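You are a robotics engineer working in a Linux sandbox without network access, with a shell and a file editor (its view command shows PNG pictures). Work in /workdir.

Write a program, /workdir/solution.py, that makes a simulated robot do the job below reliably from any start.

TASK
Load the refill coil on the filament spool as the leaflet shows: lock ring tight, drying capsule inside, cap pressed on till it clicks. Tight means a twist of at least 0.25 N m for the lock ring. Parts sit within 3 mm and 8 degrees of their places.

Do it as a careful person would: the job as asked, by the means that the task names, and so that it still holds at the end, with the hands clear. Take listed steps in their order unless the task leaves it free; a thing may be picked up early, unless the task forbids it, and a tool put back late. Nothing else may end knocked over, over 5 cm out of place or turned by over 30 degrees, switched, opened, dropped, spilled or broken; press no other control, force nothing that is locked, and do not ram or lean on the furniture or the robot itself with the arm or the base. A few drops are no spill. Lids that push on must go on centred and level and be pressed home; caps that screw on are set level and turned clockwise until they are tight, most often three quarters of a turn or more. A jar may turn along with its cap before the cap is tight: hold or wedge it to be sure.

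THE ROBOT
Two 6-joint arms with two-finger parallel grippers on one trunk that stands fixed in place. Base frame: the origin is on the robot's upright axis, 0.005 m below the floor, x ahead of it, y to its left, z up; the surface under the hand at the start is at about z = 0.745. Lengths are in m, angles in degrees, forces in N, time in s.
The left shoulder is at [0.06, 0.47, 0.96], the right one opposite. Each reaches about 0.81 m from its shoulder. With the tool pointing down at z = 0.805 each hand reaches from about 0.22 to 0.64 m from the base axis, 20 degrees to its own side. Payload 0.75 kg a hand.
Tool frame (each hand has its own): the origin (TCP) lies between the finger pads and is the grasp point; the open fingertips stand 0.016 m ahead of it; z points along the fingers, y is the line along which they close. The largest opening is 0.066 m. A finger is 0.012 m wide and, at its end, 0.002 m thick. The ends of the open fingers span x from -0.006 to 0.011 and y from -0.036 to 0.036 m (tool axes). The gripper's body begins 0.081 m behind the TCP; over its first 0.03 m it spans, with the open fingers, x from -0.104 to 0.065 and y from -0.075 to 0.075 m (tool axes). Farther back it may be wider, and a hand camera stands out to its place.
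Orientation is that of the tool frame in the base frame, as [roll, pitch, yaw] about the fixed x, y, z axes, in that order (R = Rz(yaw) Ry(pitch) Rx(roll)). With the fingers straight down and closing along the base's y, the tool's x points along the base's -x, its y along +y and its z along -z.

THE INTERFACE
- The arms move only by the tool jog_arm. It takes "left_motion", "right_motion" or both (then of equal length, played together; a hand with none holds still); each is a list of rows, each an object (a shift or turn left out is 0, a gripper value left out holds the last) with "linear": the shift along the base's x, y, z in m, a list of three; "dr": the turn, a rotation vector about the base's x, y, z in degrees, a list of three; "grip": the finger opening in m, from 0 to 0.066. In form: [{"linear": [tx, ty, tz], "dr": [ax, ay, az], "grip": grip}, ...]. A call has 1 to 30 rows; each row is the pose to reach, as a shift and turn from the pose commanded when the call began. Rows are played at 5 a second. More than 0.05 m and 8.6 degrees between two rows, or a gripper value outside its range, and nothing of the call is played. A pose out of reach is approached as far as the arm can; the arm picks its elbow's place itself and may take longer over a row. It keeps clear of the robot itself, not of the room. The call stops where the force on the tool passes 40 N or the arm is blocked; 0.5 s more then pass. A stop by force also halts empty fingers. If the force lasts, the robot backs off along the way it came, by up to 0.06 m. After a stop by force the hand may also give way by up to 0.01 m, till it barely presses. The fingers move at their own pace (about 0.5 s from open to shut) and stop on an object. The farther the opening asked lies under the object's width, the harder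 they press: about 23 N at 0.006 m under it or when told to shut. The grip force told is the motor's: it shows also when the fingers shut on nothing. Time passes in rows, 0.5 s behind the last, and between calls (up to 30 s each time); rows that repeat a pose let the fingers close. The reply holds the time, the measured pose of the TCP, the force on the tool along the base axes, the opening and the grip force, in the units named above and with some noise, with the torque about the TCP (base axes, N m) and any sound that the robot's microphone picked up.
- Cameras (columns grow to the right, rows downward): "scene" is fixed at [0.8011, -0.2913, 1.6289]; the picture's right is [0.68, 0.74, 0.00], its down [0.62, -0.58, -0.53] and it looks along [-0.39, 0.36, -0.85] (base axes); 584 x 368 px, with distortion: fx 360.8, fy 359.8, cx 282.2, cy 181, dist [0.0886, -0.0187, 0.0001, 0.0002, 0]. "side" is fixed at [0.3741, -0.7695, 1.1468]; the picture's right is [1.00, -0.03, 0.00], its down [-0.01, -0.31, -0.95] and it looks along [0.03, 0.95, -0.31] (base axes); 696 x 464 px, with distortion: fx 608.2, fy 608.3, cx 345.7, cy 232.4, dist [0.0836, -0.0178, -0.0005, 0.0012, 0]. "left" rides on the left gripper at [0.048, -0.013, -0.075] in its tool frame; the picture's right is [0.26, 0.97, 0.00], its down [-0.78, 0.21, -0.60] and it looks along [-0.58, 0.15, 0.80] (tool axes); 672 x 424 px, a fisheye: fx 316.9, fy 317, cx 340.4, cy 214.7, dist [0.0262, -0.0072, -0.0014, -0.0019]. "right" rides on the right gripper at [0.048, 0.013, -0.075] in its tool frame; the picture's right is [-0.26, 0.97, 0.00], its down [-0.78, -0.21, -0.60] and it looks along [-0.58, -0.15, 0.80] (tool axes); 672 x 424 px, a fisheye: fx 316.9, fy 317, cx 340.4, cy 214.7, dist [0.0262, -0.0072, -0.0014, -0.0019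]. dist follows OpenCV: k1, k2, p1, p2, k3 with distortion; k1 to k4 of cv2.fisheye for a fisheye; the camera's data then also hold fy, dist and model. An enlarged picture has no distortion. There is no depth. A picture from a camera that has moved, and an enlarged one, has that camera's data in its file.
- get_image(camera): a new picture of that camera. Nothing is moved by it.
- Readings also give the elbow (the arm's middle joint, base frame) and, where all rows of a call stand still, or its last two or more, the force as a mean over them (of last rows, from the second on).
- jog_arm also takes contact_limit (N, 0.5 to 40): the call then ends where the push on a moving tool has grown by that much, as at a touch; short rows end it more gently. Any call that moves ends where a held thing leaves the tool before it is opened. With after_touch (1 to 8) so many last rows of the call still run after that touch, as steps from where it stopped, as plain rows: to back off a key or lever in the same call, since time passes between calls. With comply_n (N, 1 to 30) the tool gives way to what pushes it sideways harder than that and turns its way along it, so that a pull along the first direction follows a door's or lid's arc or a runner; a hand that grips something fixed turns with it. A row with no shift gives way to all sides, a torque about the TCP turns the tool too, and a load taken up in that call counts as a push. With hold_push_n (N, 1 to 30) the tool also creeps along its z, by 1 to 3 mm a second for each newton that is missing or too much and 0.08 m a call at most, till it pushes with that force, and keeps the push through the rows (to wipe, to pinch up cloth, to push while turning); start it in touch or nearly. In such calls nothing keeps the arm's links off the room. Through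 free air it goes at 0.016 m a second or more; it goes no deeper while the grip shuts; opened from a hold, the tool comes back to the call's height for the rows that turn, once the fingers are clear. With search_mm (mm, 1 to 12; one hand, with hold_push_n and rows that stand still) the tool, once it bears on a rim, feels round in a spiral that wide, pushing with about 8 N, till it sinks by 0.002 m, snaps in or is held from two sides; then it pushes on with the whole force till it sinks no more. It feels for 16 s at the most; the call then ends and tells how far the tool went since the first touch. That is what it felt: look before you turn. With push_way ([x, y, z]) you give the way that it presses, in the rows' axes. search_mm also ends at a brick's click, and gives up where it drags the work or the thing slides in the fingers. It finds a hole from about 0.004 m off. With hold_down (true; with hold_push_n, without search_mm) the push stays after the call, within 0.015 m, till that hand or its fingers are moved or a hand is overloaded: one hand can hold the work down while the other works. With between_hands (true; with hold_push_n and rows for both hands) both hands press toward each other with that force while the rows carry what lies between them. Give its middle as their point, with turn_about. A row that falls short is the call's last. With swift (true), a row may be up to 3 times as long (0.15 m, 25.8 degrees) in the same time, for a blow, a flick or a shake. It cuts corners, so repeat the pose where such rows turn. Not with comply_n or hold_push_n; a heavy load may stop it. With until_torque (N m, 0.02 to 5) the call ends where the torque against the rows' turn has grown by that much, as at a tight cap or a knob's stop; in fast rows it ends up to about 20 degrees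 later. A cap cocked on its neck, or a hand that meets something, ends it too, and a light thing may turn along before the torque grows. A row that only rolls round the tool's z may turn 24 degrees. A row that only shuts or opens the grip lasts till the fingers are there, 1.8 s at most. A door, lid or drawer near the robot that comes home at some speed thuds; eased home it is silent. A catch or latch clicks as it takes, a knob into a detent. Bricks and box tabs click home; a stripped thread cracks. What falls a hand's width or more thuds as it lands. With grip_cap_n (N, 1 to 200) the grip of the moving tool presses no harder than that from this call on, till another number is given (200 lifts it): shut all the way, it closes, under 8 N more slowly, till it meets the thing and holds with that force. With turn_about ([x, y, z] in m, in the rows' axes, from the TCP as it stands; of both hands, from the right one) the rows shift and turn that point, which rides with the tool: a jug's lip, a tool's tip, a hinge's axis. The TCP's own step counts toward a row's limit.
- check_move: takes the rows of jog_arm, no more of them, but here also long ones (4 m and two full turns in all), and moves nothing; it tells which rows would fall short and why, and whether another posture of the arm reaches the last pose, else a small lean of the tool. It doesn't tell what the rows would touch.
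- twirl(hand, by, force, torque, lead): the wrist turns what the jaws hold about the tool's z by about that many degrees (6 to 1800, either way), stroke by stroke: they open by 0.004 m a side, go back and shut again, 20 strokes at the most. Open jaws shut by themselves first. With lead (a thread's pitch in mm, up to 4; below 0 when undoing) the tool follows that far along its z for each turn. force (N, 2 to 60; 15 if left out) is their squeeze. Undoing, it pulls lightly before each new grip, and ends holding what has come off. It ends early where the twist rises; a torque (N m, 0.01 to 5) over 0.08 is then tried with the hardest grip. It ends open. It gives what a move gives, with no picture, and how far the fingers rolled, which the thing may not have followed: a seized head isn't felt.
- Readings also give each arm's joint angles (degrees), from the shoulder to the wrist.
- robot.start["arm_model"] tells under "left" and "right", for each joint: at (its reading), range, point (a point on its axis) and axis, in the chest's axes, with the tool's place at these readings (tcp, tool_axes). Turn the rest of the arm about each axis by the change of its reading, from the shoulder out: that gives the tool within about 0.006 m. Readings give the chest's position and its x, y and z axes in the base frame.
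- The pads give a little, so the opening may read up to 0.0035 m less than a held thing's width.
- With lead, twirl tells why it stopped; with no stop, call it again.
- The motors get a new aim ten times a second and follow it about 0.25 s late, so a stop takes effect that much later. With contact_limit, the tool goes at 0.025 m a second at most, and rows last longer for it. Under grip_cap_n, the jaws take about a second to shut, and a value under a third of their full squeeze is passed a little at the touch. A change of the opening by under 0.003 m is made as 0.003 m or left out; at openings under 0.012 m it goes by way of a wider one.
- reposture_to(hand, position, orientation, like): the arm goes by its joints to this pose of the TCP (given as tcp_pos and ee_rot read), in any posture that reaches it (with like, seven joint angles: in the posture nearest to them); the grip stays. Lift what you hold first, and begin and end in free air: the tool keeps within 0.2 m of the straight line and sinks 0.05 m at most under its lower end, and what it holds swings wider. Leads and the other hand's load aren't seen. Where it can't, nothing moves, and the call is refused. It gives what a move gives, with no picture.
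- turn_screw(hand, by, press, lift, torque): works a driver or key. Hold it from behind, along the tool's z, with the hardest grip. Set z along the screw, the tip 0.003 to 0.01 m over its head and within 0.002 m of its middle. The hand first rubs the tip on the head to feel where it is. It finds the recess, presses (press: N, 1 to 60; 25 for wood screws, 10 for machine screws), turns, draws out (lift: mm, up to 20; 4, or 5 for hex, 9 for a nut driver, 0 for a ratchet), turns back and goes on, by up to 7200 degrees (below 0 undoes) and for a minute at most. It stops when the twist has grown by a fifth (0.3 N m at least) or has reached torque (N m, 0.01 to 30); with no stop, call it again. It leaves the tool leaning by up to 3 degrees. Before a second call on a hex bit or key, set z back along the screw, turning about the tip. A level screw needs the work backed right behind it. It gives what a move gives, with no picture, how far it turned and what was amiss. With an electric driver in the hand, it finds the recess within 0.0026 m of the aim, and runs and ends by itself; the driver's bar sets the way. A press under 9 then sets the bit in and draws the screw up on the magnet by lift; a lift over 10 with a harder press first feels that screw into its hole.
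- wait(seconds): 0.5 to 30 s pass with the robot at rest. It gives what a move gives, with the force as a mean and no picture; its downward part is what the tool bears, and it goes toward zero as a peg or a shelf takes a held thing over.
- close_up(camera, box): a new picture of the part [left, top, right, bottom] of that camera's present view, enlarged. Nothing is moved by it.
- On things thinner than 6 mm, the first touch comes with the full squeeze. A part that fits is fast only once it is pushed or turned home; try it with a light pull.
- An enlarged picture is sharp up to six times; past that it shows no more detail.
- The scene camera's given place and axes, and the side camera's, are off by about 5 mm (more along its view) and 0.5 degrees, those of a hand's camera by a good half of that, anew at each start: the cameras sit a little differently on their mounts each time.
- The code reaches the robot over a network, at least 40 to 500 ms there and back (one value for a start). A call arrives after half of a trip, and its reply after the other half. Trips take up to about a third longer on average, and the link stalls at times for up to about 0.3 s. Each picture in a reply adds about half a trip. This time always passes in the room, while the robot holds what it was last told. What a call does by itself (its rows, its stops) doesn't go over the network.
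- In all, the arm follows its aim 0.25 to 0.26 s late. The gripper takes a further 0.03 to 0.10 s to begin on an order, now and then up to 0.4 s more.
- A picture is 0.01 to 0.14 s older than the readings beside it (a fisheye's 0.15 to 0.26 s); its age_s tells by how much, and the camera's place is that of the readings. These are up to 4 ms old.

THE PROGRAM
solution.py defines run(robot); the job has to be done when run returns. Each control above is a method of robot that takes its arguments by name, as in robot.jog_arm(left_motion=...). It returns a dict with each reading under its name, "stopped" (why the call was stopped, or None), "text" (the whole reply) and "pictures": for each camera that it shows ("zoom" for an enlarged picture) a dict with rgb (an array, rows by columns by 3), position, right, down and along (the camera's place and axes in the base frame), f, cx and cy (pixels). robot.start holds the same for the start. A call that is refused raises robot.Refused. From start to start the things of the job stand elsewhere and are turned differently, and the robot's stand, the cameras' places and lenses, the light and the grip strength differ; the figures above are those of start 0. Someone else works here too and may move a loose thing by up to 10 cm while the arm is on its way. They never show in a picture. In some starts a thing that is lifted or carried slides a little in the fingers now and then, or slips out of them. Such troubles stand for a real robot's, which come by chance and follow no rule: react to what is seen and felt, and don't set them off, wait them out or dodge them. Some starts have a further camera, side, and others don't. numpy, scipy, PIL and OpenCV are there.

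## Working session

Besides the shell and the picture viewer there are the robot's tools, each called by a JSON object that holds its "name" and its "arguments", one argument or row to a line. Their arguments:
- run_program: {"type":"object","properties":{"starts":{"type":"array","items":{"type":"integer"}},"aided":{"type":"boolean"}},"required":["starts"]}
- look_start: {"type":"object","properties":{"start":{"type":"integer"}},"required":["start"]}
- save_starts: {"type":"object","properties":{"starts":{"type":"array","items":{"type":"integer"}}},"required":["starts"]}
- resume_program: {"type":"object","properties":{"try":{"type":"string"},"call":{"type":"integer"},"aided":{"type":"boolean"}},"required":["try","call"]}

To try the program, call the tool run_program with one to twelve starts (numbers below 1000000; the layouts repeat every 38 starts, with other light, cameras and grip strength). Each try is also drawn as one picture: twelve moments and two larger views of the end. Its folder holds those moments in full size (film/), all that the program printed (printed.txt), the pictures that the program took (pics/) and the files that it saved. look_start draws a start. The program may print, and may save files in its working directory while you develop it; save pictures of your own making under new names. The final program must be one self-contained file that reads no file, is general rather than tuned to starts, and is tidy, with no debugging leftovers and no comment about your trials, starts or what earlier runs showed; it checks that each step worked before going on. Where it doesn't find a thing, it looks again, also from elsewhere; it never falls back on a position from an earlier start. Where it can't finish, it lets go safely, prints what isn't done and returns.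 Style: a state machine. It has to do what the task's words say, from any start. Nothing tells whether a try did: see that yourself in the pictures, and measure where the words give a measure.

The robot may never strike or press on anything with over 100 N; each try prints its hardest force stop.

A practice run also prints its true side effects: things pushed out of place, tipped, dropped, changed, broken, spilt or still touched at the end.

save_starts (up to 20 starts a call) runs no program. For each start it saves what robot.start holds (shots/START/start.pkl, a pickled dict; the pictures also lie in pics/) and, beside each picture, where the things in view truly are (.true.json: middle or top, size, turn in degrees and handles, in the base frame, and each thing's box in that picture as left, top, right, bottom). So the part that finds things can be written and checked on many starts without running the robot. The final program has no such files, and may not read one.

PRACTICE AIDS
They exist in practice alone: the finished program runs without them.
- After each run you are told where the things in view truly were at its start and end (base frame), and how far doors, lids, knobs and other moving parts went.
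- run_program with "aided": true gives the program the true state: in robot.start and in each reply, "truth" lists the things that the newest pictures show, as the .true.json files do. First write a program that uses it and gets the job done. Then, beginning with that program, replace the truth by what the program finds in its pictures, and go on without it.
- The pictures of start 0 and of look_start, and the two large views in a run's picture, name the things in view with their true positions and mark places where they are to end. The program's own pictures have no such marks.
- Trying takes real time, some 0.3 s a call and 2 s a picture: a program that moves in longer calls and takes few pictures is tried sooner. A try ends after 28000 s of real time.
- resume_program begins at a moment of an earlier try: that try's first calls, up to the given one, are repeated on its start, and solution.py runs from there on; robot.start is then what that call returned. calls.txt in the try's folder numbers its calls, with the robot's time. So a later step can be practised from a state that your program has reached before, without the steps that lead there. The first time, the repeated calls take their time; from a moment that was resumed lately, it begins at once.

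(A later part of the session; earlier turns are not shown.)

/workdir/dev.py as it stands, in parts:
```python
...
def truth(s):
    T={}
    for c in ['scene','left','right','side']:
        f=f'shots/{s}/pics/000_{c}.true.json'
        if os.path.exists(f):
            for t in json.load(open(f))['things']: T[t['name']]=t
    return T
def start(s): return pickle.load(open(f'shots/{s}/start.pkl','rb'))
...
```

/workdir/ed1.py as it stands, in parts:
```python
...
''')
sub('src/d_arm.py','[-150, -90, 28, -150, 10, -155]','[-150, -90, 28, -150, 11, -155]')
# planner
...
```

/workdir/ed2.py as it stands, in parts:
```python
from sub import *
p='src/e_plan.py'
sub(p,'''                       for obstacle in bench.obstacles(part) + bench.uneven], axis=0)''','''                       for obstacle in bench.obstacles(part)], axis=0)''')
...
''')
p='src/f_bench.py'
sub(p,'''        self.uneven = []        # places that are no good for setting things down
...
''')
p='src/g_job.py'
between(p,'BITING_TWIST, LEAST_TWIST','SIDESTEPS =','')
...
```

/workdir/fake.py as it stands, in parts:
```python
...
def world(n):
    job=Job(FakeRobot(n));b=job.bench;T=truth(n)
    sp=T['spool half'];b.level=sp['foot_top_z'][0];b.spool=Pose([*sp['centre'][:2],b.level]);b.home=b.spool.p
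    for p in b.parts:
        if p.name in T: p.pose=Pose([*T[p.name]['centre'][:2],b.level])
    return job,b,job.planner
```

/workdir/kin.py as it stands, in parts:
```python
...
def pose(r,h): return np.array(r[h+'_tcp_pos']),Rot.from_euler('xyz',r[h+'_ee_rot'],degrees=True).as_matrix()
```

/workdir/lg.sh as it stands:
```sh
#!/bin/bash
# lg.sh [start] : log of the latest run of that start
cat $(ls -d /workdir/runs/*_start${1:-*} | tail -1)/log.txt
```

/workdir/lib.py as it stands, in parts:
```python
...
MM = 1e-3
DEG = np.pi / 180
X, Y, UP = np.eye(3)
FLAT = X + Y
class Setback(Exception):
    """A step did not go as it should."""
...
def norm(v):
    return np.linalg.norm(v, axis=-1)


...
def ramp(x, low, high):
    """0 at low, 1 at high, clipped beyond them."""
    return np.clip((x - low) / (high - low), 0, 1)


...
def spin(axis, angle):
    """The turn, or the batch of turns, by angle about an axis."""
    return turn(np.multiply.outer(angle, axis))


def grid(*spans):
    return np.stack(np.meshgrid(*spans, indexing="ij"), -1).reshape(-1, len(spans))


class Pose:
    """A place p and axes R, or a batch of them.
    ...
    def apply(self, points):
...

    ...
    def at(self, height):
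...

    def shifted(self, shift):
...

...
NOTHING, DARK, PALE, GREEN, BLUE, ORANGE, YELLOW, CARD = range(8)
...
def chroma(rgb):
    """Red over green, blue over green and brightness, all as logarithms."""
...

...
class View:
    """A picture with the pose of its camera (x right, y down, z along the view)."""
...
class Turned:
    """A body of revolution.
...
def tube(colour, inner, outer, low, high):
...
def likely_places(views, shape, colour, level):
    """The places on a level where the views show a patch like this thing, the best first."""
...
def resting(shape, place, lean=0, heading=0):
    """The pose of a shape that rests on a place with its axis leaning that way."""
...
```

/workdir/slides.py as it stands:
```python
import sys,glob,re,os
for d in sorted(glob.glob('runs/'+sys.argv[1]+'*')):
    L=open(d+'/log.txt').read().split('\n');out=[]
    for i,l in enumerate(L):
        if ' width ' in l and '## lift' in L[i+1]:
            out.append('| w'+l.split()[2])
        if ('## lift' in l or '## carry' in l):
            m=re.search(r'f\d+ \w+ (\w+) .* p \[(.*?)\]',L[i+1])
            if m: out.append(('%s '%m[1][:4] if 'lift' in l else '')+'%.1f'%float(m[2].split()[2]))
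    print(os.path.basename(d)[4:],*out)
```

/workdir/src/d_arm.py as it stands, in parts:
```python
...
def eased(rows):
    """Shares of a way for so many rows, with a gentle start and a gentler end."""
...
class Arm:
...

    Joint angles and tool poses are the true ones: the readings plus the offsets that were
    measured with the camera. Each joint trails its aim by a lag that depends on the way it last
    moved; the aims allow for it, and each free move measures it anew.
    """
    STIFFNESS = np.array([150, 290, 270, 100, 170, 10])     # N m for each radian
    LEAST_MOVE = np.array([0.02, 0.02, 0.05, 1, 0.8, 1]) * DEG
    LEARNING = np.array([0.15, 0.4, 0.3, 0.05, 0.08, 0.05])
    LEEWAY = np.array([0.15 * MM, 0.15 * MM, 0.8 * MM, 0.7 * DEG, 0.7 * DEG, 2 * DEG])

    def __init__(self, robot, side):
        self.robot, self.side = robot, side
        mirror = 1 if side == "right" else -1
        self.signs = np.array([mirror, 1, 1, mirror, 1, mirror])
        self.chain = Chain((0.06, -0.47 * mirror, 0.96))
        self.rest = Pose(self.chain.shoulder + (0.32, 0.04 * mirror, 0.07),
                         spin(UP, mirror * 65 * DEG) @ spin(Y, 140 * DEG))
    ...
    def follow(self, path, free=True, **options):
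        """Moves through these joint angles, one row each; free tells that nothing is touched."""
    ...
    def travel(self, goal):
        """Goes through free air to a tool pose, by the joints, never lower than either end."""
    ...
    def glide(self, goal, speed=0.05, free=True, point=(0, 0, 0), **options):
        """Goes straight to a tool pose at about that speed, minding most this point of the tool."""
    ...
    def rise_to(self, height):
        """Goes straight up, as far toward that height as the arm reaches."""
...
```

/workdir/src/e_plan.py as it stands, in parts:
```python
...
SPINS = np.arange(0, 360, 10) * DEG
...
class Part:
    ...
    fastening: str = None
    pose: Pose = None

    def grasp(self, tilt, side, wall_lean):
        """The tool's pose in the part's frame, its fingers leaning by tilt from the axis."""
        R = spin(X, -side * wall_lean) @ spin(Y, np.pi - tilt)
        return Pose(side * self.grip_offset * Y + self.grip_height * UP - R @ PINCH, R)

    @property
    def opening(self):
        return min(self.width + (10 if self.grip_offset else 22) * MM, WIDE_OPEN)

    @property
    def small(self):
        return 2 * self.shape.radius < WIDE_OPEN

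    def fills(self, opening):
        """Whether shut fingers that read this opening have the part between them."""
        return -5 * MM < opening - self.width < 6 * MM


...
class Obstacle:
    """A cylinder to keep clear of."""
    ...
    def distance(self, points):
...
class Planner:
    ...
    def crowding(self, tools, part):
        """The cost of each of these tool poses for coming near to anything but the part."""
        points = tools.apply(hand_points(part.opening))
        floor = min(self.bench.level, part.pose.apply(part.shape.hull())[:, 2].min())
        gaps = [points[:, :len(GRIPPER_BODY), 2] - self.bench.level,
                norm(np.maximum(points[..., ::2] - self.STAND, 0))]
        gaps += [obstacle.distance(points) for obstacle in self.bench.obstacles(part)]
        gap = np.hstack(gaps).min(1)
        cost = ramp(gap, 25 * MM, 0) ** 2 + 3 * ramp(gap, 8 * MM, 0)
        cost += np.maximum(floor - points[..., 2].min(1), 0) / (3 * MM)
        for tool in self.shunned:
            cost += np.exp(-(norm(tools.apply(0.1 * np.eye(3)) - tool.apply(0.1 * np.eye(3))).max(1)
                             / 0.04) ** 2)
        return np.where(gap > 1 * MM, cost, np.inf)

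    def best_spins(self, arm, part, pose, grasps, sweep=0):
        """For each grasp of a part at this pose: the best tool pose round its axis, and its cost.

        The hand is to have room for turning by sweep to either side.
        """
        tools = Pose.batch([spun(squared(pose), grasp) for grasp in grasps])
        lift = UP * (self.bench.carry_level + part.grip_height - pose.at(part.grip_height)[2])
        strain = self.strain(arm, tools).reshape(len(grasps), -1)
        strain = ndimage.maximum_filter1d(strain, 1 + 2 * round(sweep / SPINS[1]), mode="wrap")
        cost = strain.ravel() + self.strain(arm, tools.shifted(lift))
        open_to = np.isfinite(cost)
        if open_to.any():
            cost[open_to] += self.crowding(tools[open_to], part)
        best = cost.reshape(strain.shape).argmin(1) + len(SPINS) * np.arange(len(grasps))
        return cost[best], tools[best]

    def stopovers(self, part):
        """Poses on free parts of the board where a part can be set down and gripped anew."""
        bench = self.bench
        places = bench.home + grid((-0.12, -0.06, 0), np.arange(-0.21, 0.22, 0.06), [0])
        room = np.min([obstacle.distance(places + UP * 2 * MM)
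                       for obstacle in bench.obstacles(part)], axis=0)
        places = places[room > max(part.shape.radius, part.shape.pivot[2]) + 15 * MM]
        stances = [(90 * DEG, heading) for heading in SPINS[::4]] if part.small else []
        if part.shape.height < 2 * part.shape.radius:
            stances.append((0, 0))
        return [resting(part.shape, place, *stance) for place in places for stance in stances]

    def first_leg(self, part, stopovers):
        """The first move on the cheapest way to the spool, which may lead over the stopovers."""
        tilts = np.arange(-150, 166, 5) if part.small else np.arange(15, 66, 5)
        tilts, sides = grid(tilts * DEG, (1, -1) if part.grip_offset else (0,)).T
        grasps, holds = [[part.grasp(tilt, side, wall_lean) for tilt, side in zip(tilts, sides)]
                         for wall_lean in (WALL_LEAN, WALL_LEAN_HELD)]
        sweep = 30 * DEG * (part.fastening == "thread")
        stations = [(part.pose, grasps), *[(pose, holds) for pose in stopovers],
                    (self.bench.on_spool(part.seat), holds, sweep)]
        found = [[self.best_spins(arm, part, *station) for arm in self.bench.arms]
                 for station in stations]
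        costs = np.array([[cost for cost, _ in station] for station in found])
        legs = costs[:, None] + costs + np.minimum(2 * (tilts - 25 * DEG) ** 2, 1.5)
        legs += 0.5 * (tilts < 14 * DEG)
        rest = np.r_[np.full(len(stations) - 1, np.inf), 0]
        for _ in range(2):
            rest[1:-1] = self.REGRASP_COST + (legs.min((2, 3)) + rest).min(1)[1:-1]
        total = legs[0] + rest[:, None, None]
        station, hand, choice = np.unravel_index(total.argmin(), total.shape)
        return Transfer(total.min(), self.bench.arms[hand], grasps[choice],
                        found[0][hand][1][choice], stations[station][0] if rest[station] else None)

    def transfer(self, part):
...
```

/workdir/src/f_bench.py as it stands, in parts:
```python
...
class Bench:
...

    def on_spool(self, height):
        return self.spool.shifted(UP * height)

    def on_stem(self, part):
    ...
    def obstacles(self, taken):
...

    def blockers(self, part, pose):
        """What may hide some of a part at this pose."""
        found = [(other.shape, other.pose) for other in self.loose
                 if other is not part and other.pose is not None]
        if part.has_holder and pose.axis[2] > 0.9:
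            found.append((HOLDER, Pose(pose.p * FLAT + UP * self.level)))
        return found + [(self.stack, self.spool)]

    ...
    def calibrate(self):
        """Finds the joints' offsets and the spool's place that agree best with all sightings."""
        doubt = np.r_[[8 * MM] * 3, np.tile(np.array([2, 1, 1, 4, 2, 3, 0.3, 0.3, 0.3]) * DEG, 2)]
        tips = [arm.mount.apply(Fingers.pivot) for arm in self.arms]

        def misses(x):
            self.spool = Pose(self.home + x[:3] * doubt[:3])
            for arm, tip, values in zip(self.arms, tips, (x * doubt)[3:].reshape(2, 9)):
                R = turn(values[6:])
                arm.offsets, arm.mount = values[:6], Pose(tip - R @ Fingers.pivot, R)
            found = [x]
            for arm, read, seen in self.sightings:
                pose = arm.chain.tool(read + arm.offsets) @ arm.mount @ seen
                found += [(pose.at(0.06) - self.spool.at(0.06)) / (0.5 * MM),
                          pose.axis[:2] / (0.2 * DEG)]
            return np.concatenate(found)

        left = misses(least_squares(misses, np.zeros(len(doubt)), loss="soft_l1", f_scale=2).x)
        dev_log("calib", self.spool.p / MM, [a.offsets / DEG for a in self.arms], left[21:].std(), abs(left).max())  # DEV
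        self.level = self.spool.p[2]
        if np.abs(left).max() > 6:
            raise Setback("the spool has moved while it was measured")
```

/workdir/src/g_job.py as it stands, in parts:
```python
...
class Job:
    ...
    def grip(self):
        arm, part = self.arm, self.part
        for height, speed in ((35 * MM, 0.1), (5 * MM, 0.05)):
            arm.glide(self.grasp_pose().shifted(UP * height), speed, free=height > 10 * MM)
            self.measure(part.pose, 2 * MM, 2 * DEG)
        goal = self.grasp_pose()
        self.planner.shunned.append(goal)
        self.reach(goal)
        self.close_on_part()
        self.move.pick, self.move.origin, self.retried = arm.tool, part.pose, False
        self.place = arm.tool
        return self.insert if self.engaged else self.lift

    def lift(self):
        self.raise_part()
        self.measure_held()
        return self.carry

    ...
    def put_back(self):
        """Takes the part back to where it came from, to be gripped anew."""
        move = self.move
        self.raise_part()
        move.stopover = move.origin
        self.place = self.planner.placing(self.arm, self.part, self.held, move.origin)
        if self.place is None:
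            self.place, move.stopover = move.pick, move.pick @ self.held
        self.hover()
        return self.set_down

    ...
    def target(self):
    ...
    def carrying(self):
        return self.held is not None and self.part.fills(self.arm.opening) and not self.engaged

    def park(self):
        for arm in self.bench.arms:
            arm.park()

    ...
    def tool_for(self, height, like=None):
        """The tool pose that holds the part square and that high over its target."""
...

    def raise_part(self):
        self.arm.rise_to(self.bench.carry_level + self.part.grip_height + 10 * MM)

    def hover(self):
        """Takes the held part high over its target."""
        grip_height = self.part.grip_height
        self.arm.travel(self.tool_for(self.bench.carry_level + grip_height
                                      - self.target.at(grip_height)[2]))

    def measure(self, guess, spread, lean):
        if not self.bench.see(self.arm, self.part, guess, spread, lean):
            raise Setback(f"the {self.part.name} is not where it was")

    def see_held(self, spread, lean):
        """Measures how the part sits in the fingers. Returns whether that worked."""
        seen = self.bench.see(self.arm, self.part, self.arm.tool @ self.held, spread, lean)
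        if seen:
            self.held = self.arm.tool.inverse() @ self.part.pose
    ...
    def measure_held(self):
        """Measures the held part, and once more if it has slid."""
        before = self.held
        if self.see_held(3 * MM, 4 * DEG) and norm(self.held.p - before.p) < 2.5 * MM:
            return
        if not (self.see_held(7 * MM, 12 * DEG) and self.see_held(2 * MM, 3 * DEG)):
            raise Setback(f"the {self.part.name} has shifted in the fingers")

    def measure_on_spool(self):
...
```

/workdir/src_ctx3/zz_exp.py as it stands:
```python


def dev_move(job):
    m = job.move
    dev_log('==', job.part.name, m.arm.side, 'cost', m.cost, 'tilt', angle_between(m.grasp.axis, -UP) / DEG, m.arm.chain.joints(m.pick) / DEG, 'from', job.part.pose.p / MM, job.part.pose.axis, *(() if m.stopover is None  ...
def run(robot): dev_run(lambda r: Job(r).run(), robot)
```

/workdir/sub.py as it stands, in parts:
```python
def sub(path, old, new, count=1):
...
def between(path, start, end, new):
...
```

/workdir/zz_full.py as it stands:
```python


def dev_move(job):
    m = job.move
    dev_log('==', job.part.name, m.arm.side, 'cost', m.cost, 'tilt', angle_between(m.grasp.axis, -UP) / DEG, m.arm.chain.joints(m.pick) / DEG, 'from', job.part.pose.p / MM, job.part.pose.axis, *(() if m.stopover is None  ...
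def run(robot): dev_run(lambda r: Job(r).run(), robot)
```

{"name": "run_program", "arguments": {
  "starts": [0,2,4,6,23,38],
  "aided": true
}}

```text
start 0: the program ran to its end; ended at 168 s after 108 calls; force stops 0; side effects: refill coil is still touched; picture: runs/020_start0/film.png
truly, at the start (base frame, m): refill coil middle [0.446, 0.358, 0.773], turned -12.0 degrees; spool flange middle [0.541, -0.153, 0.765], turned -71.0 degrees; drying capsule middle [0.34, 0.167, 0.787], turned -85.0 degrees; lock ring middle [0.345, 0.047, 0.76], turned -85.0 degrees; stem cap middle [0.325, -0.138, 0.766], turned -12.0 degrees; work board middle [0.439, 0.065, 0.756], turned -85.0 degrees; spool half middle [0.484, 0.068, 0.795], turned -85.0 degrees
truly, at the end (base frame, m): refill coil middle [0.791, 0.515, 0.859], turned 11.0 degrees; spool flange middle [0.541, -0.153, 0.765], turned -71.0 degrees; drying capsule middle [0.34, 0.167, 0.787], turned -85.0 degrees; lock ring middle [0.345, 0.047, 0.76], turned -85.0 degrees; stem cap middle [0.325, -0.138, 0.766], turned -12.0 degrees; spool leaflet middle [0.771, 0.15, 0.878], turned -77.0 degrees
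left 30:0.66/3.6/2.8 33:0.67/3.4/4.1 36:0.68/3.5/4.4 39:0.69/0.1/5.9 42:0.70/0.0/5.9 45:0.71/0.1/5.9 48:0.72/0.0/5.4 51:0.72/0.0/4.5 54:0.73/-0.0/1.9 57:0.74/-0.0/6.2

start 2: the program ran to its end; ended at 177 s after 119 calls; force stops 0; side effects: refill coil is still touched; picture: runs/020_start2/film.png
truly, at the start (base frame, m): refill coil middle [0.506, 0.224, 0.766], turned -136.0 degrees; spool flange middle [0.488, -0.272, 0.758], turned 161.0 degrees; drying capsule middle [0.405, 0.066, 0.78], turned -75.0 degrees; lock ring middle [0.349, -0.091, 0.753], turned 93.0 degrees; stem cap middle [0.301, 0.08, 0.759], turned 127.0 degrees; work board middle [0.451, -0.049, 0.749], turned -95.0 degrees; spool half middle [0.496, -0.052, 0.788], turned -95.0 degrees
truly, at the end (base frame, m): refill coil middle [0.788, 0.423, 0.863], turned -109.0 degrees; spool flange middle [0.488, -0.272, 0.758], turned 161.0 degrees; drying capsule middle [0.405, 0.066, 0.78], turned -75.0 degrees; lock ring middle [0.349, -0.092, 0.753], turned 93.0 degrees; stem cap middle [0.301, 0.08, 0.759], turned 127.0 degrees
left 30:0.65/3.2/4.2 33:0.66/3.3/4.1 36:0.68/3.4/4.0 39:0.69/3.1/3.8 42:0.70/0.0/5.6 45:0.71/-0.0/5.8 48:0.72/0.0/5.2 51:0.72/0.0/5.5 54:0.73/0.1/4.9 57:0.73/-0.1/5.9

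start 4: the program ran to its end; ended at 174 s after 105 calls; force stops 0; side effects: refill coil is still touched; picture: runs/020_start4/film.png
truly, at the start (base frame, m): refill coil middle [0.406, 0.283, 0.765], turned -49.0 degrees; spool flange middle [0.546, -0.184, 0.757], turned -32.0 degrees; drying capsule middle [0.391, 0.087, 0.779], turned -52.0 degrees; lock ring middle [0.36, 0.015, 0.752], turned -86.0 degrees; stem cap middle [0.273, 0.032, 0.755], turned 107.0 degrees; work board middle [0.454, 0.031, 0.748], turned -86.0 degrees; spool half middle [0.499, 0.034, 0.787], turned -86.0 degrees
truly, at the end (base frame, m): refill coil middle [0.792, 0.516, 0.864], turned -5.0 degrees; spool flange middle [0.546, -0.184, 0.757], turned -32.0 degrees; drying capsule middle [0.391, 0.087, 0.779], turned -52.0 degrees; lock ring middle [0.36, 0.015, 0.752], turned -86.0 degrees; stem cap middle [0.273, 0.032, 0.755], turned 107.0 degrees
left 30:0.66/3.5/3.7 33:0.67/3.2/4.4 36:0.68/0.9/5.7 39:0.69/0.1/6.0 42:0.70/0.0/5.2 45:0.71/0.0/5.9 48:0.72/0.0/6.2 51:0.72/-0.0/5.8 54:0.73/0.0/5.6 57:0.73/0.0/5.2

start 6: the program ran to its end; ended at 168 s after 106 calls; force stops 0; side effects: refill coil is still touched; picture: runs/020_start6/film.png
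truly, at the start (base frame, m): refill coil middle [0.448, 0.245, 0.764], turned -89.0 degrees; spool flange middle [0.444, -0.246, 0.756], turned -8.0 degrees; drying capsule middle [0.359, -0.06, 0.778], turned 152.0 degrees; lock ring middle [0.36, 0.035, 0.751], turned 5.0 degrees; stem cap middle [0.296, -0.111, 0.757], turned 55.0 degrees; work board middle [0.44, -0.015, 0.747], turned -86.0 degrees; spool half middle [0.485, -0.012, 0.786], turned -86.0 degrees
truly, at the end (base frame, m): refill coil middle [0.803, 0.521, 0.86], turned -46.0 degrees; spool flange middle [0.444, -0.246, 0.756], turned -8.0 degrees; drying capsule middle [0.359, -0.06, 0.778], turned 152.0 degrees; lock ring middle [0.36, 0.035, 0.751], turned 5.0 degrees; stem cap middle [0.296, -0.111, 0.757], turned 55.0 degrees
left 30:0.66/3.1/4.2 33:0.67/3.0/4.3 36:0.68/0.1/5.9 39:0.69/0.0/5.7 42:0.70/-0.0/5.8 45:0.71/-0.1/5.5 48:0.72/-0.0/6.1 51:0.73/0.1/6.0 54:0.73/-0.1/5.0 57:0.74/-0.1/5.5

start 23: the program ran to its end; ended at 190 s after 106 calls; force stops 0; side effects: refill coil is still touched; picture: runs/020_start23/film.png
truly, at the start (base frame, m): refill coil middle [0.49, 0.237, 0.768], turned -176.0 degrees; spool flange middle [0.505, -0.222, 0.76], turned -87.0 degrees; drying capsule middle [0.369, 0.045, 0.782], turned 81.0 degrees; lock ring middle [0.367, -0.025, 0.755], turned 111.0 degrees; stem cap middle [0.277, -0.125, 0.76], turned 113.0 degrees; spool half middle [0.493, -0.027, 0.79], turned -87.0 degrees; work board middle [0.448, -0.03, 0.751], turned -87.0 degrees
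truly, at the end (base frame, m): refill coil middle [0.788, 0.427, 0.87], turned -161.0 degrees; spool flange middle [0.505, -0.222, 0.76], turned -87.0 degrees; drying capsule middle [0.369, 0.045, 0.782], turned 81.0 degrees; lock ring middle [0.367, -0.025, 0.755], turned 111.0 degrees; stem cap middle [0.277, -0.125, 0.76], turned 113.0 degrees; spool leaflet middle [0.75, 0.123, 0.872], turned -89.0 degrees
left 30:0.66/2.7/4.2 33:0.67/3.6/3.4 36:0.68/3.2/4.4 39:0.69/3.1/4.1 42:0.70/-0.1/5.9 45:0.71/0.2/5.0 48:0.72/-0.1/5.6 51:0.73/-0.0/5.5 54:0.73/-0.1/5.6 57:0.74/-0.3/6.2

start 38: the program ran to its end; ended at 213 s after 132 calls; force stops 0; side effects: none; picture: runs/020_start38/film.png
truly, at the start (base frame, m): refill coil middle [0.446, 0.358, 0.765], turned -12.0 degrees; spool flange middle [0.541, -0.153, 0.757], turned -71.0 degrees; drying capsule middle [0.34, 0.167, 0.779], turned -85.0 degrees; lock ring middle [0.345, 0.047, 0.752], turned -85.0 degrees; stem cap middle [0.325, -0.138, 0.758], turned -12.0 degrees; work board middle [0.439, 0.065, 0.748], turned -85.0 degrees; spool half middle [0.484, 0.068, 0.787], turned -85.0 degrees
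truly, at the end (base frame, m): refill coil middle [0.46, 0.364, 0.765], turned -9.0 degrees; spool flange middle [0.541, -0.153, 0.757], turned -71.0 degrees; drying capsule middle [0.34, 0.167, 0.779], turned -85.0 degrees; lock ring middle [0.345, 0.047, 0.752], turned -85.0 degrees; stem cap middle [0.325, -0.138, 0.758], turned -12.0 degrees; spool leaflet middle [0.771, 0.15, 0.87], turned -77.0 degrees
left 30:0.66/4.1/-0.3 33:0.67/3.8/0.8 36:0.68/3.7/0.6 39:0.69/3.8/1.4 42:0.70/3.9/0.2 45:0.71/4.2/-0.3 48:0.72/3.4/1.3 51:0.73/3.2/0.8 54:0.74/4.0/1.1 57:0.75/4.1/0.5
```

```bash
cd /workdir && cp zz_full.py src/zz_exp.py && ./lg.sh 38 | grep "!!\|stop" | cut -c1-330 | head -3; ./lg.sh 16 | grep "^ 9[0-4]" | cut -c1-150; cat > t_stand.py <<'E'
from lib import *
import lib
from dev import *
STAND=Turned(tube(CARD,9.8,17.5,0,14))
old=lib.likeness
def like(rgb,colour):
    red,blue,light=chroma(rgb)
    return ramp(red-blue,0.15,0.35)*ramp(light-cv2.medianBlur((light*40).astype(np.uint8),61)/np.float32(40),0,0.2)
lib.likeness=like
for s in range(28):
    T=truth(s);v=View(start(s)['pictures']['scene']);b=T['work board'];sp=np.array(T['spool half']['centre'])
    p=sp+spin(UP,(b['yaw']+90)*DEG)@np.array([-.135,.11,0])
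    P=likely_places([v],STAND,CARD,sp[2]-.042+.014)
    P=P[(abs(P-sp-[-.045,0,0])[:,:2]<(.16,.27)).all(1)]
    for n,r in (('spool half',.085),('refill coil',.08),('spool flange',.085),('stem cap',.03),('lock ring',.03)):
        if n in T: P=P[norm((P-T[n]['centre'])[:,:2])>r]
    d=norm((P-p)[:,:2]) if len(P) else np.array([1.])
    k=d.argmin();print(s,'%d/%d %2.0f'%(k,len(P),d[k]/MM) if d[k]<.03 else 'MISS/%d'%len(P),end=' | ')
E
./build.sh dev; python3 t_stand.py
```

```text
111    !! 166.9 left stopped in row 5 (left hand): the held thing left the tool; the commanded pose is now the measured one ['heard: thud', 'stopped in row 5 (left hand): the held thing left the tool; the commanded pose is now the measured one']
111 stop the left arm stopped: stopped in row 5 (left hand): the held thing left the tool; the commanded pose is now the measured one
 90   f051 stack sup 0.13 n 121 err 0.15/0.18 p [ 1.91 -8.76  0.02] lean [1.55 1.18] T [0.537, -0.15, 0.8] 0 -93.0
 91   f052 stack sup 0.18 n 142 err 0.27/0.28 p [  0.71 -10.42   0.  ] lean [ 0.38 -0.04] T [0.537, -0.15, 0.8] 0 -93.0
 93   f053 stack sup 0.73 n 756 err 0.32/0.07 p [-0.05  0.28  0.02] lean [ 0.03 -0.11] T [0.537, -0.15, 0.8] 0 -93.0
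 93   stem support 0.646 157
 94   f054 stack sup 0.73 n 832 err 0.06/0.05 p [-0.02 -0.12 -0.  ] lean [ 0.05 -0.07] T [0.537, -0.15, 0.8] 0 -93.0
 94   stem support 0.664 186
 94 ## carry
 94 #### SETBACK the refill coil cannot be set down as it is held
 94 ## recover
 94 ## lift
0 MISS/9 | 1 1/5  3 | 2 MISS/3 | 3 1/9  4 | 4 MISS/5 | 5 2/11  7 | 6 0/8  5 | 7 0/2  7 | 8 MISS/9 | 9 MISS/3 | 10 3/4 11 | 11 MISS/7 | 12 0/6  7 | 13 0/7 10 | 14 3/7  4 | 15 3/8 10 | 16 6/7 11 | 17 1/7 15 | 18 MISS/6 | 19 3/6 14 | 20 0/4  7 | 21 MISS/6 | 22 2/6  5 | 23 1/11 10 | 24 1/5  4 | 25 2/4  8 | 26 MISS/6 | 27 MISS/7 | 
```

```bash
cd /workdir && cat > ed3.py <<'E'
from sub import *
p='src/d_arm.py'
sub(p,'''    LEEWAY = np.array(''','''    LIFTS = 1.96                                            # N m of load on the shoulder
    LEEWAY = np.array(''')
sub(p,'''    def park(self):''','''    def burden(self, weight, place):
        """A weight at a place as a share of what the shoulder can lift. It can lower more."""
        return weight * norm((place - self.chain.shoulder) * FLAT) / self.LIFTS

    def tuck(self):
        """Brings a load up and in by the elbow and the wrist, to where the shoulder can lift it."""
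        raised = self.q
        raised[2] = max(raised[2] - 22 * DEG, 26 * DEG)
        tucked = raised.copy()
        tucked[3:] = 0, np.pi - raised[1] - raised[2], raised[3] + raised[5]
        for goal in (raised, tucked):
            self.follow(self.q + np.outer(eased(18), goal - self.q), free=False)

    def park(self):''')
p='src/e_plan.py'
sub(p,'''        for tool in self.shunned:''','''        cost += ramp(self.bench.holder.distance(points).min(1), 20 * MM, 0)
        for tool in self.shunned:''')
between(p,'    def stopovers(self, part):','    def first_leg(self','''    def stopovers(self, part):
        """Poses on the board where a part can be set down and gripped anew, with their costs."""
        bench = self.bench
        step, nearest = (0.07, -0.14) if part.small else (0.02, -0.18)
        places = bench.home + grid(np.arange(nearest, 0.01, step), np.arange(-0.24, 0.26, step), [0])
        places[:, 2] = bench.level
        size = max(part.shape.radius, part.shape.pivot[2])
        room = np.min([thing.distance(places) for thing in bench.obstacles(part)], axis=0) - size
        costs = (0.5 * ramp(room, 35 * MM, 10 * MM)
                 + 2 * ramp(bench.holder.distance(places) - size, 25 * MM, -5 * MM))
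        shared = np.max([norm((places - arm.chain.shoulder) * FLAT) for arm in bench.arms], axis=0)
        usable = (room > 10 * MM) & (shared < 0.74)
        stances = [(90 * DEG, heading) for heading in SPINS[::4]] if part.small else []
        if part.shape.height < 2 * part.shape.radius:
            stances.append((0, 0))
        return [(resting(part.shape, place, *stance), self.REGRASP_COST + cost)
                for place, cost in zip(places[usable], costs[usable]) for stance in stances]

''')
sub(p,'*[(pose, holds) for pose in stopovers]','*[(pose, holds) for pose, _ in stopovers]')
sub(p,'''        rest = np.r_[np.full''','''        burden = np.array([[[arm.burden(part.weight, station[0].p)] for arm in self.bench.arms]
                           for station in stations])
        legs += np.where(burden < 1, ramp(burden, 0.94, 1), np.inf)[:, None]
        legs += 1.5 * ramp(burden, 1, 1.13)
        rest = np.r_[np.full''')
sub(p,'''rest[1:-1] = self.REGRASP_COST + (legs''','''rest[1:-1] = [cost for _, cost in stopovers] + (legs''')
p='src/f_bench.py'
sub(p,'''    def on_spool(self, height):''','''    @property
    def holder(self):
        """The capsule's holder, which is a part of the board."""
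        return Obstacle(Pose(self.home * FLAT + (-0.135, 0.11, self.level)), 15 * MM, 14 * MM)

    def on_spool(self, height):''')
sub(p,'''        tips = [arm.mount''','''        start = self.spool.p if self.home is None else self.home
        tips = [arm.mount''')
sub(p,'''        start = self.spool.p if self.home is None else self.home
''','')
p='src/g_job.py'
between(p,'    def raise_part(self):','    def measure(self, guess','''    def raise_part(self):
        """Takes the held part up to where it can be carried."""
        arm, part = self.arm, self.part
        height = self.bench.carry_level + part.grip_height + 10 * MM
        if arm.burden(part.weight, arm.tool.apply(self.held.p)) > 1.02:
            arm.tuck()
        elif arm.tool.p[2] < height - 15 * MM:
            arm.rise_to(height)

    def hover(self):
        """Takes the held part high over its target."""
        grip_height = self.part.grip_height
        self.raise_part()
        self.arm.travel(self.tool_for(self.bench.carry_level + grip_height
                                      - self.target.at(grip_height)[2]))

''')
sub(p,'''        self.raise_part()
        move.stopover = move.origin
''','''        move.stopover = move.origin
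''')
sub(p,'''        return self.held is not None and self.part.fills(self.arm.opening) and not self.engaged
''','''        """Whether a part is in the fingers that would fall if they opened."""
        return (self.held is not None and self.part.fills(self.arm.opening) and not self.engaged
                and norm(self.arm.tool.p - self.move.pick.p) > 15 * MM)
''')
sub(p,'''        if self.see_held(3 * MM, 4 * DEG) and norm(self.held.p - before.p) < 2.5 * MM:
            return
        if not (self.see_held(7 * MM, 12 * DEG) and self.see_held(2 * MM, 3 * DEG)):
            raise Setback(f"the {self.part.name} has shifted in the fingers")
''','''        if not (self.see_held(3 * MM, 4 * DEG) or self.see_held(7 * MM, 12 * DEG)):
            raise Setback(f"the {self.part.name} has shifted in the fingers")
        if norm(self.held.p - before.p) > 3 * MM:
            self.see_held(3 * MM, 4 * DEG)
''')
E
python3 ed3.py && ./build.sh dev && cat > t_plan3.py <<'E'
from fake import *
import time,sys
for n in range(28):
    job,b,pl=world(n);row=[]
    for part in b.parts[:2]:
        t=time.time()
        try:
            m=pl.transfer(part);z=m.grasp.axis
            if m.cost>.9: row.append('%s %s %.1f t%d reach %.2f'%(part.name,m.arm.side[0],m.cost,round(np.arctan2(z[0],norm(z[1:])*np.sign(-z[2]))/DEG),norm((part.pose.p-m.arm.chain.shoulder)*FLAT)))
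            if m.stopover:
                p=m.stopover.p;row.append('via %s reach %s holder %.0f room %.0f'%((p-b.home)[:2],np.array([norm((p-a.chain.shoulder)*FLAT) for a in b.arms]),(b.holder.distance(p)-part.shape.radius)/MM,(min(o.distance(p) for o in b.obstacles(part))-part.shape.radius)/MM))
        except Setback: row.append('NONE')
        if time.time()-t>2: row[-1]+=' (%.0fs)'%(time.time()-t)
        b.mounted.append(part)
    if row: print(n,' | '.join(row),'spool',np.array([norm((b.spool.p-a.chain.shoulder)*FLAT) for a in b.arms]))
E
python3 t_plan3.py
```

```text
1 spool flange r 2.2 t30 reach 0.66 | via [-0.18 -0.16] reach [0.65 0.52] holder 184 room 38 spool [0.66 0.76]
2 refill coil l 0.9 t25 reach 0.51 spool [0.68 0.6 ]
3 spool flange r 2.0 t50 reach 0.60 spool [0.67 0.73]
8 refill coil l 2.7 t40 reach 0.63 | spool flange r 1.3 t45 reach 0.58 spool [0.72 0.71]
9 refill coil l 1.1 t25 reach 0.50 | spool flange r 1.5 t45 reach 0.62 spool [0.69 0.72]
11 refill coil l 3.1 t45 reach 0.62 spool [0.74 0.67]
12 spool flange r 1.9 t50 reach 0.55 spool [0.57 0.72]
14 refill coil l 1.4 t30 reach 0.54 spool [0.69 0.66]
15 spool flange r 1.2 t40 reach 0.49 spool [0.57 0.69]
16 refill coil l 3.0 t20 reach 0.56 | via [-0.18  0.2 ] reach [0.48 0.64] holder 16 room 118 (2s) spool [0.74 0.6 ]
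17 refill coil l 2.3 t20 reach 0.62 | via [-0.18  0.22] reach [0.52 0.63] holder 34 room 90 spool [0.81 0.6 ]
18 refill coil l 2.4 t20 reach 0.63 | via [-0.18  0.22] reach [0.46 0.62] holder 34 room 87 (2s) spool [0.75 0.56]
19 spool flange r 1.6 t45 reach 0.58 spool [0.57 0.72]
22 refill coil l 1.9 t35 reach 0.54 spool [0.71 0.53]
24 refill coil l 2.1 t20 reach 0.62 | via [-0.18  0.22] reach [0.53 0.63] holder 34 room 114 (2s) spool [0.82 0.61]
25 spool flange r 1.3 t45 reach 0.52 spool [0.61 0.71]
26 spool flange l 1.0 t35 reach 0.68 spool [0.56 0.73]
```

```bash
cd /workdir && cat > ed4.py <<'E'
from sub import *
p='src/d_arm.py'
sub(p,'''    def tuck(self):''','''    def way_in(self, weight, place):
        """The shift that brings a weight from a place to where the shoulder can lift it."""
        burden = self.burden(weight, place)
        return (self.chain.shoulder - place) * FLAT * (1 - 0.96 / burden if burden > 1 else 0)

    def tuck(self):''')
p='src/e_plan.py'
between(p,'        burden = np.array([[[arm.burden','        rest = np.r_[np.full','''        lifts, drops = np.transpose([[self.heaviness(arm, part, station[0].p)
                                      for arm in self.bench.arms] for station in stations], (2, 0, 1))
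        legs += (lifts[:, None] + drops)[..., None]
''')
sub(p,'''    def best_spins(self''','''    def heaviness(self, arm, part, place):
        """The costs of a part's weight, for taking it up at a place and for bringing it there."""
        burden = arm.burden(part.weight, place)
        lift = ramp(burden, 0.94, 1)
        if burden > 1 and not self.bench.on_stem(part):
            drawn_in = place + arm.way_in(part.weight, place)
            lift = 2.5 if self.bench.room(part, drawn_in) > 0 else np.inf
        return lift, 1.5 * ramp(burden, 1, 1.13)

    def best_spins(self''')
sub(p,'''        size = max(part.shape.radius, part.shape.pivot[2])
        room = np.min([thing.distance(places) for thing in bench.obstacles(part)], axis=0) - size
''','''        room = bench.room(part, places)
''')
sub(p,'distance(places) - size, 25 * MM','distance(places) - part.size, 25 * MM')
sub(p,'''    @property
    def small(self):''','''    @property
    def size(self):
        """How far it reaches from its middle, standing or lying."""
        return max(self.shape.radius, self.shape.height / 2)

    @property
    def small(self):''')
p='src/f_bench.py'
sub(p,'''    def blockers(self, part, pose):''','''    def room(self, part, places):
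        """How much room a part would have round it at these places."""
        return np.min([thing.distance(places) for thing in self.obstacles(part)], axis=0) - part.size

    def blockers(self, part, pose):''')
p='src/g_job.py'
between(p,'        self.move.pick, self.move.origin, self.retried','    def lift(self):','''        self.place, self.move.pick, self.retried = arm.tool, arm.tool, False
        return self.insert if self.engaged else self.draw_in

    def draw_in(self):
        """Slides the part nearer if it is too heavy to be lifted where it lies."""
        arm, part = self.arm, self.part
        way = arm.way_in(part.weight, part.pose.p)
        if way.any():
            arm.load = 0
            arm.glide(arm.tool.shifted(way), 0.03, free=False)
            arm.load = -part.weight
        self.move.pick, self.move.origin = arm.tool, part.pose.shifted(way)
        return self.lift

''')
E
python3 ed4.py && ./build.sh dev && python3 t_plan3.py | grep -c .
```

```text
17
```

{"name": "run_program", "arguments": {
  "starts": [16,17,18,22,24,38],
  "aided": true
}}

```text
start 16: the program ran to its end; ended at 1002 s after 601 calls; force stops 0; side effects: none; picture: runs/021_start16/film.png
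truly, at the start (base frame, m): refill coil middle [0.527, 0.152, 0.778], turned 165.0 degrees; spool flange middle [0.514, -0.308, 0.77], turned -169.0 degrees; drying capsule middle [0.426, -0.086, 0.792], turned -68.0 degrees; lock ring middle [0.404, -0.142, 0.765], turned 6.0 degrees; stem cap middle [0.305, -0.217, 0.768], turned 11.0 degrees; work board middle [0.491, -0.1, 0.761], turned -92.0 degrees; spool half middle [0.536, -0.102, 0.8], turned -92.0 degrees
truly, at the end (base frame, m): refill coil middle [0.529, -0.163, 0.782], turned 138.0 degrees; spool flange middle [0.529, -0.163, 0.807], turned -166.0 degrees; drying capsule middle [0.529, -0.163, 0.822], turned -87.0 degrees; lock ring middle [0.529, -0.163, 0.826], turned -7.0 degrees; stem cap middle [0.529, -0.163, 0.849], turned -88.0 degrees; spool half middle [0.529, -0.163, 0.8], turned -101.0 degrees; work board middle [0.491, -0.1, 0.761], turned -92.0 degrees
carry: the refill coil cannot be set down as it is held
carry: the refill coil cannot be set down as it is held
The lock ring took a twist of 0.67 N m.
The spool is loaded.

start 17: the program ran to its end; ended at 874 s after 534 calls; force stops 0; side effects: none; picture: runs/021_start17/film.png
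truly, at the start (base frame, m): refill coil middle [0.552, 0.086, 0.767], turned 117.0 degrees; spool flange middle [0.588, -0.355, 0.759], turned -59.0 degrees; drying capsule middle [0.456, -0.088, 0.781], turned 53.0 degrees; lock ring middle [0.429, -0.182, 0.754], turned -155.0 degrees; stem cap middle [0.339, -0.21, 0.757], turned -2.0 degrees; work board middle [0.527, -0.147, 0.75], turned -96.0 degrees; spool half middle [0.572, -0.152, 0.789], turned -96.0 degrees
truly, at the end (base frame, m): refill coil middle [0.573, -0.161, 0.771], turned 54.0 degrees; spool flange middle [0.572, -0.161, 0.796], turned -43.0 degrees; drying capsule middle [0.573, -0.161, 0.811], turned 34.0 degrees; lock ring middle [0.572, -0.161, 0.815], turned -173.0 degrees; stem cap middle [0.572, -0.161, 0.837], turned -122.0 degrees; spool half middle [0.572, -0.161, 0.789], turned -105.0 degrees; work board middle [0.528, -0.146, 0.75], turned -96.0 degrees
The lock ring took a twist of 0.53 N m.
The spool is loaded.

start 18: the program ran to its end; ended at 890 s after 537 calls; force stops 0; side effects: none; picture: runs/021_start18/film.png
truly, at the start (base frame, m): refill coil middle [0.548, 0.069, 0.766], turned -22.0 degrees; spool flange middle [0.525, -0.351, 0.757], turned -121.0 degrees; drying capsule middle [0.401, -0.058, 0.779], turned -7.0 degrees; lock ring middle [0.369, -0.128, 0.752], turned -94.0 degrees; stem cap middle [0.322, -0.211, 0.759], turned -22.0 degrees; work board middle [0.464, -0.125, 0.748], turned -94.0 degrees; spool half middle [0.509, -0.128, 0.787], turned -94.0 degrees
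truly, at the end (base frame, m): refill coil middle [0.504, -0.132, 0.77], turned -51.0 degrees; spool flange middle [0.504, -0.132, 0.794], turned -94.0 degrees; drying capsule middle [0.505, -0.132, 0.809], turned -15.0 degrees; lock ring middle [0.504, -0.132, 0.813], turned -111.0 degrees; stem cap middle [0.504, -0.132, 0.836], turned -72.0 degrees; spool half middle [0.504, -0.132, 0.787], turned -97.0 degrees; work board middle [0.464, -0.125, 0.748], turned -94.0 degrees
The lock ring took a twist of 0.49 N m.
The spool is loaded.

start 22: the program ran to its end; ended at 903 s after 542 calls; force stops 0; side effects: none; picture: runs/021_start22/film.png
truly, at the start (base frame, m): refill coil middle [0.468, 0.117, 0.76], turned 79.0 degrees; spool flange middle [0.44, -0.311, 0.752], turned -95.0 degrees; drying capsule middle [0.36, -0.061, 0.774], turned -88.0 degrees; lock ring middle [0.317, -0.163, 0.747], turned 120.0 degrees; stem cap middle [0.322, -0.302, 0.753], turned -108.0 degrees; work board middle [0.411, -0.113, 0.743], turned -95.0 degrees; spool half middle [0.456, -0.117, 0.782], turned -95.0 degrees
truly, at the end (base frame, m): refill coil middle [0.447, -0.13, 0.764], turned 90.0 degrees; spool flange middle [0.447, -0.131, 0.789], turned -98.0 degrees; drying capsule middle [0.447, -0.131, 0.804], turned -98.0 degrees; lock ring middle [0.447, -0.131, 0.808], turned 75.0 degrees; stem cap middle [0.447, -0.131, 0.831], turned -38.0 degrees; spool half middle [0.447, -0.131, 0.782], turned -102.0 degrees; work board middle [0.411, -0.113, 0.743], turned -95.0 degrees
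The lock ring took a twist of 0.47 N m.
The spool is loaded.

start 24: the program ran to its end; ended at 945 s after 608 calls; force stops 0; side effects: none; picture: runs/021_start24/film.png
truly, at the start (base frame, m): refill coil middle [0.541, 0.082, 0.773], turned -152.0 degrees; spool flange middle [0.561, -0.356, 0.765], turned -96.0 degrees; drying capsule middle [0.485, -0.116, 0.787], turned -102.0 degrees; lock ring middle [0.443, -0.207, 0.76], turned 20.0 degrees; stem cap middle [0.398, -0.289, 0.766], turned -129.0 degrees; work board middle [0.536, -0.157, 0.756], turned -96.0 degrees; spool half middle [0.581, -0.162, 0.795], turned -96.0 degrees
truly, at the end (base frame, m): refill coil middle [0.573, -0.173, 0.777], turned -178.0 degrees; spool flange middle [0.573, -0.173, 0.802], turned -105.0 degrees; drying capsule middle [0.574, -0.173, 0.817], turned -103.0 degrees; lock ring middle [0.573, -0.173, 0.821], turned 6.0 degrees; stem cap middle [0.573, -0.173, 0.844], turned -163.0 degrees; spool half middle [0.573, -0.173, 0.795], turned -105.0 degrees; work board middle [0.536, -0.157, 0.756], turned -96.0 degrees
lift: the right arm stopped: stopped in row 6 (right hand): the held thing left the tool; the commanded pose is now the measured one
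grip: the spool flange is not where it was
The lock ring took a twist of 0.50 N m.
The spool is loaded.

start 38: the program ran to its end; ended at 964 s after 525 calls; force stops 0; side effects: none; picture: runs/021_start38/film.png
truly, at the start (base frame, m): refill coil middle [0.446, 0.358, 0.765], turned -12.0 degrees; spool flange middle [0.541, -0.153, 0.757], turned -71.0 degrees; drying capsule middle [0.34, 0.167, 0.779], turned -85.0 degrees; lock ring middle [0.345, 0.047, 0.752], turned -85.0 degrees; stem cap middle [0.325, -0.138, 0.758], turned -12.0 degrees; work board middle [0.439, 0.065, 0.748], turned -85.0 degrees; spool half middle [0.484, 0.068, 0.787], turned -85.0 degrees
truly, at the end (base frame, m): refill coil middle [0.477, 0.067, 0.769], turned -57.0 degrees; spool flange middle [0.477, 0.067, 0.794], turned -77.0 degrees; drying capsule middle [0.476, 0.068, 0.809], turned -86.0 degrees; lock ring middle [0.476, 0.067, 0.813], turned -97.0 degrees; stem cap middle [0.476, 0.067, 0.836], turned -2.0 degrees
The lock ring took a twist of 0.55 N m.
The spool is loaded.
```

```bash
cd /workdir; ./lg.sh 16 | sed -n '/== refill/,/## next_part/p' | grep "==\|##\|!!" | cut -c1-110 | tr '\n' ';' | sed 's/ ## / /g'; echo; echo; ./lg.sh 24 | grep -B3 -A1 "left the tool; .*\[" | cut -c1-170 | head -8; python3 slides.py '02[1]' | cut -c1-190; python3 - <<'E'
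import cv2
im=cv2.imread('/workdir/runs/021_start16/film.png');print(im.shape);cv2.imwrite('/workdir/tmp/m1.png',cv2.resize(im,None,fx=1100/im.shape[1],fy=1100/im.shape[1],interpolation=cv2.INTER_AREA))
E
```

```text
 75 == refill coil left cost 3.015 tilt 47.74 [-16.88  47.84  80.61 -64.48  47.12  82.63] from [515.12 150.09 ; 75 approach; 77 grip; 83 draw_in; 83 lift; 86 carry; 93 carry; 93 #### SETBACK the refill coil cannot be set down as it is held; 93 recover; 93 lift; 97 carry; 97 #### SETBACK the refill coil cannot be set down as it is held; 97 recover; 97 put_back; 98 set_down;107 locate;122 plan;122 == refill coil left cost 3.612 tilt 26.658 [-44.5   35.86  93.72  22.77  27.67   0.82] from [515.82 146.63;122 approach;124 grip;130 draw_in;130 lift;133 carry;135 set_down;145 locate;161 plan;161 == refill coil right cost 0.1 tilt 30.464 [ 64.58  40.85  85.1  -21.84  27.1   -0.85] from [392.93  27.3  ;161 approach;164 grip;170 draw_in;170 lift;173 carry;176 insert;185 release;188 inspect;190 next_part;

146    width 48.6 off [-1.44 -0.24 -0.69]
146 ## draw_in
146 ## lift
147    !! 215.9 right stopped in row 6 (right hand): the held thing left the tool; the commanded pose is now the measured one ['stopped in row 6 (right hand): the held th
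147 #### SETBACK the right arm stopped: stopped in row 6 (right hand): the held thing left the tool; the commanded pose is now the measured one
start16 coil 3.5 -0.2 coil -5.1 coil 4.1 -0.1 coil 3.4 0.0 flan 0.1 -0.1 ring 0.0 0.1 caps 0.5 -0.2 cap 0.1 -0.4
start17 coil 3.5 0.0 coil 7.2 -0.3 flan 0.2 -0.2 ring 0.1 0.1 caps 0.5 -0.2 cap 0.4 -0.3
start18 coil 3.4 0.2 coil 4.4 -0.1 flan -0.7 0.1 ring -0.3 0.2 caps 0.6 -0.2 cap 0.1 0.2
start22 coil 2.5 -0.3 flan 0.2 -0.2 ring 0.6 0.4 caps 0.3 0.1 cap 0.0 -0.2
start24 coil 3.9 0.3 coil 4.4 0.3 flan 0.3 -0.1 ring 0.2 -0.0 caps -0.4 0.4 cap 0.3 -0.1
start38 coil 3.4 -0.7 flan 0.3 0.4 ring 0.6 -0.4 caps 0.2 -0.3 cap -0.4 -0.2
(1000, 1280, 3)
```

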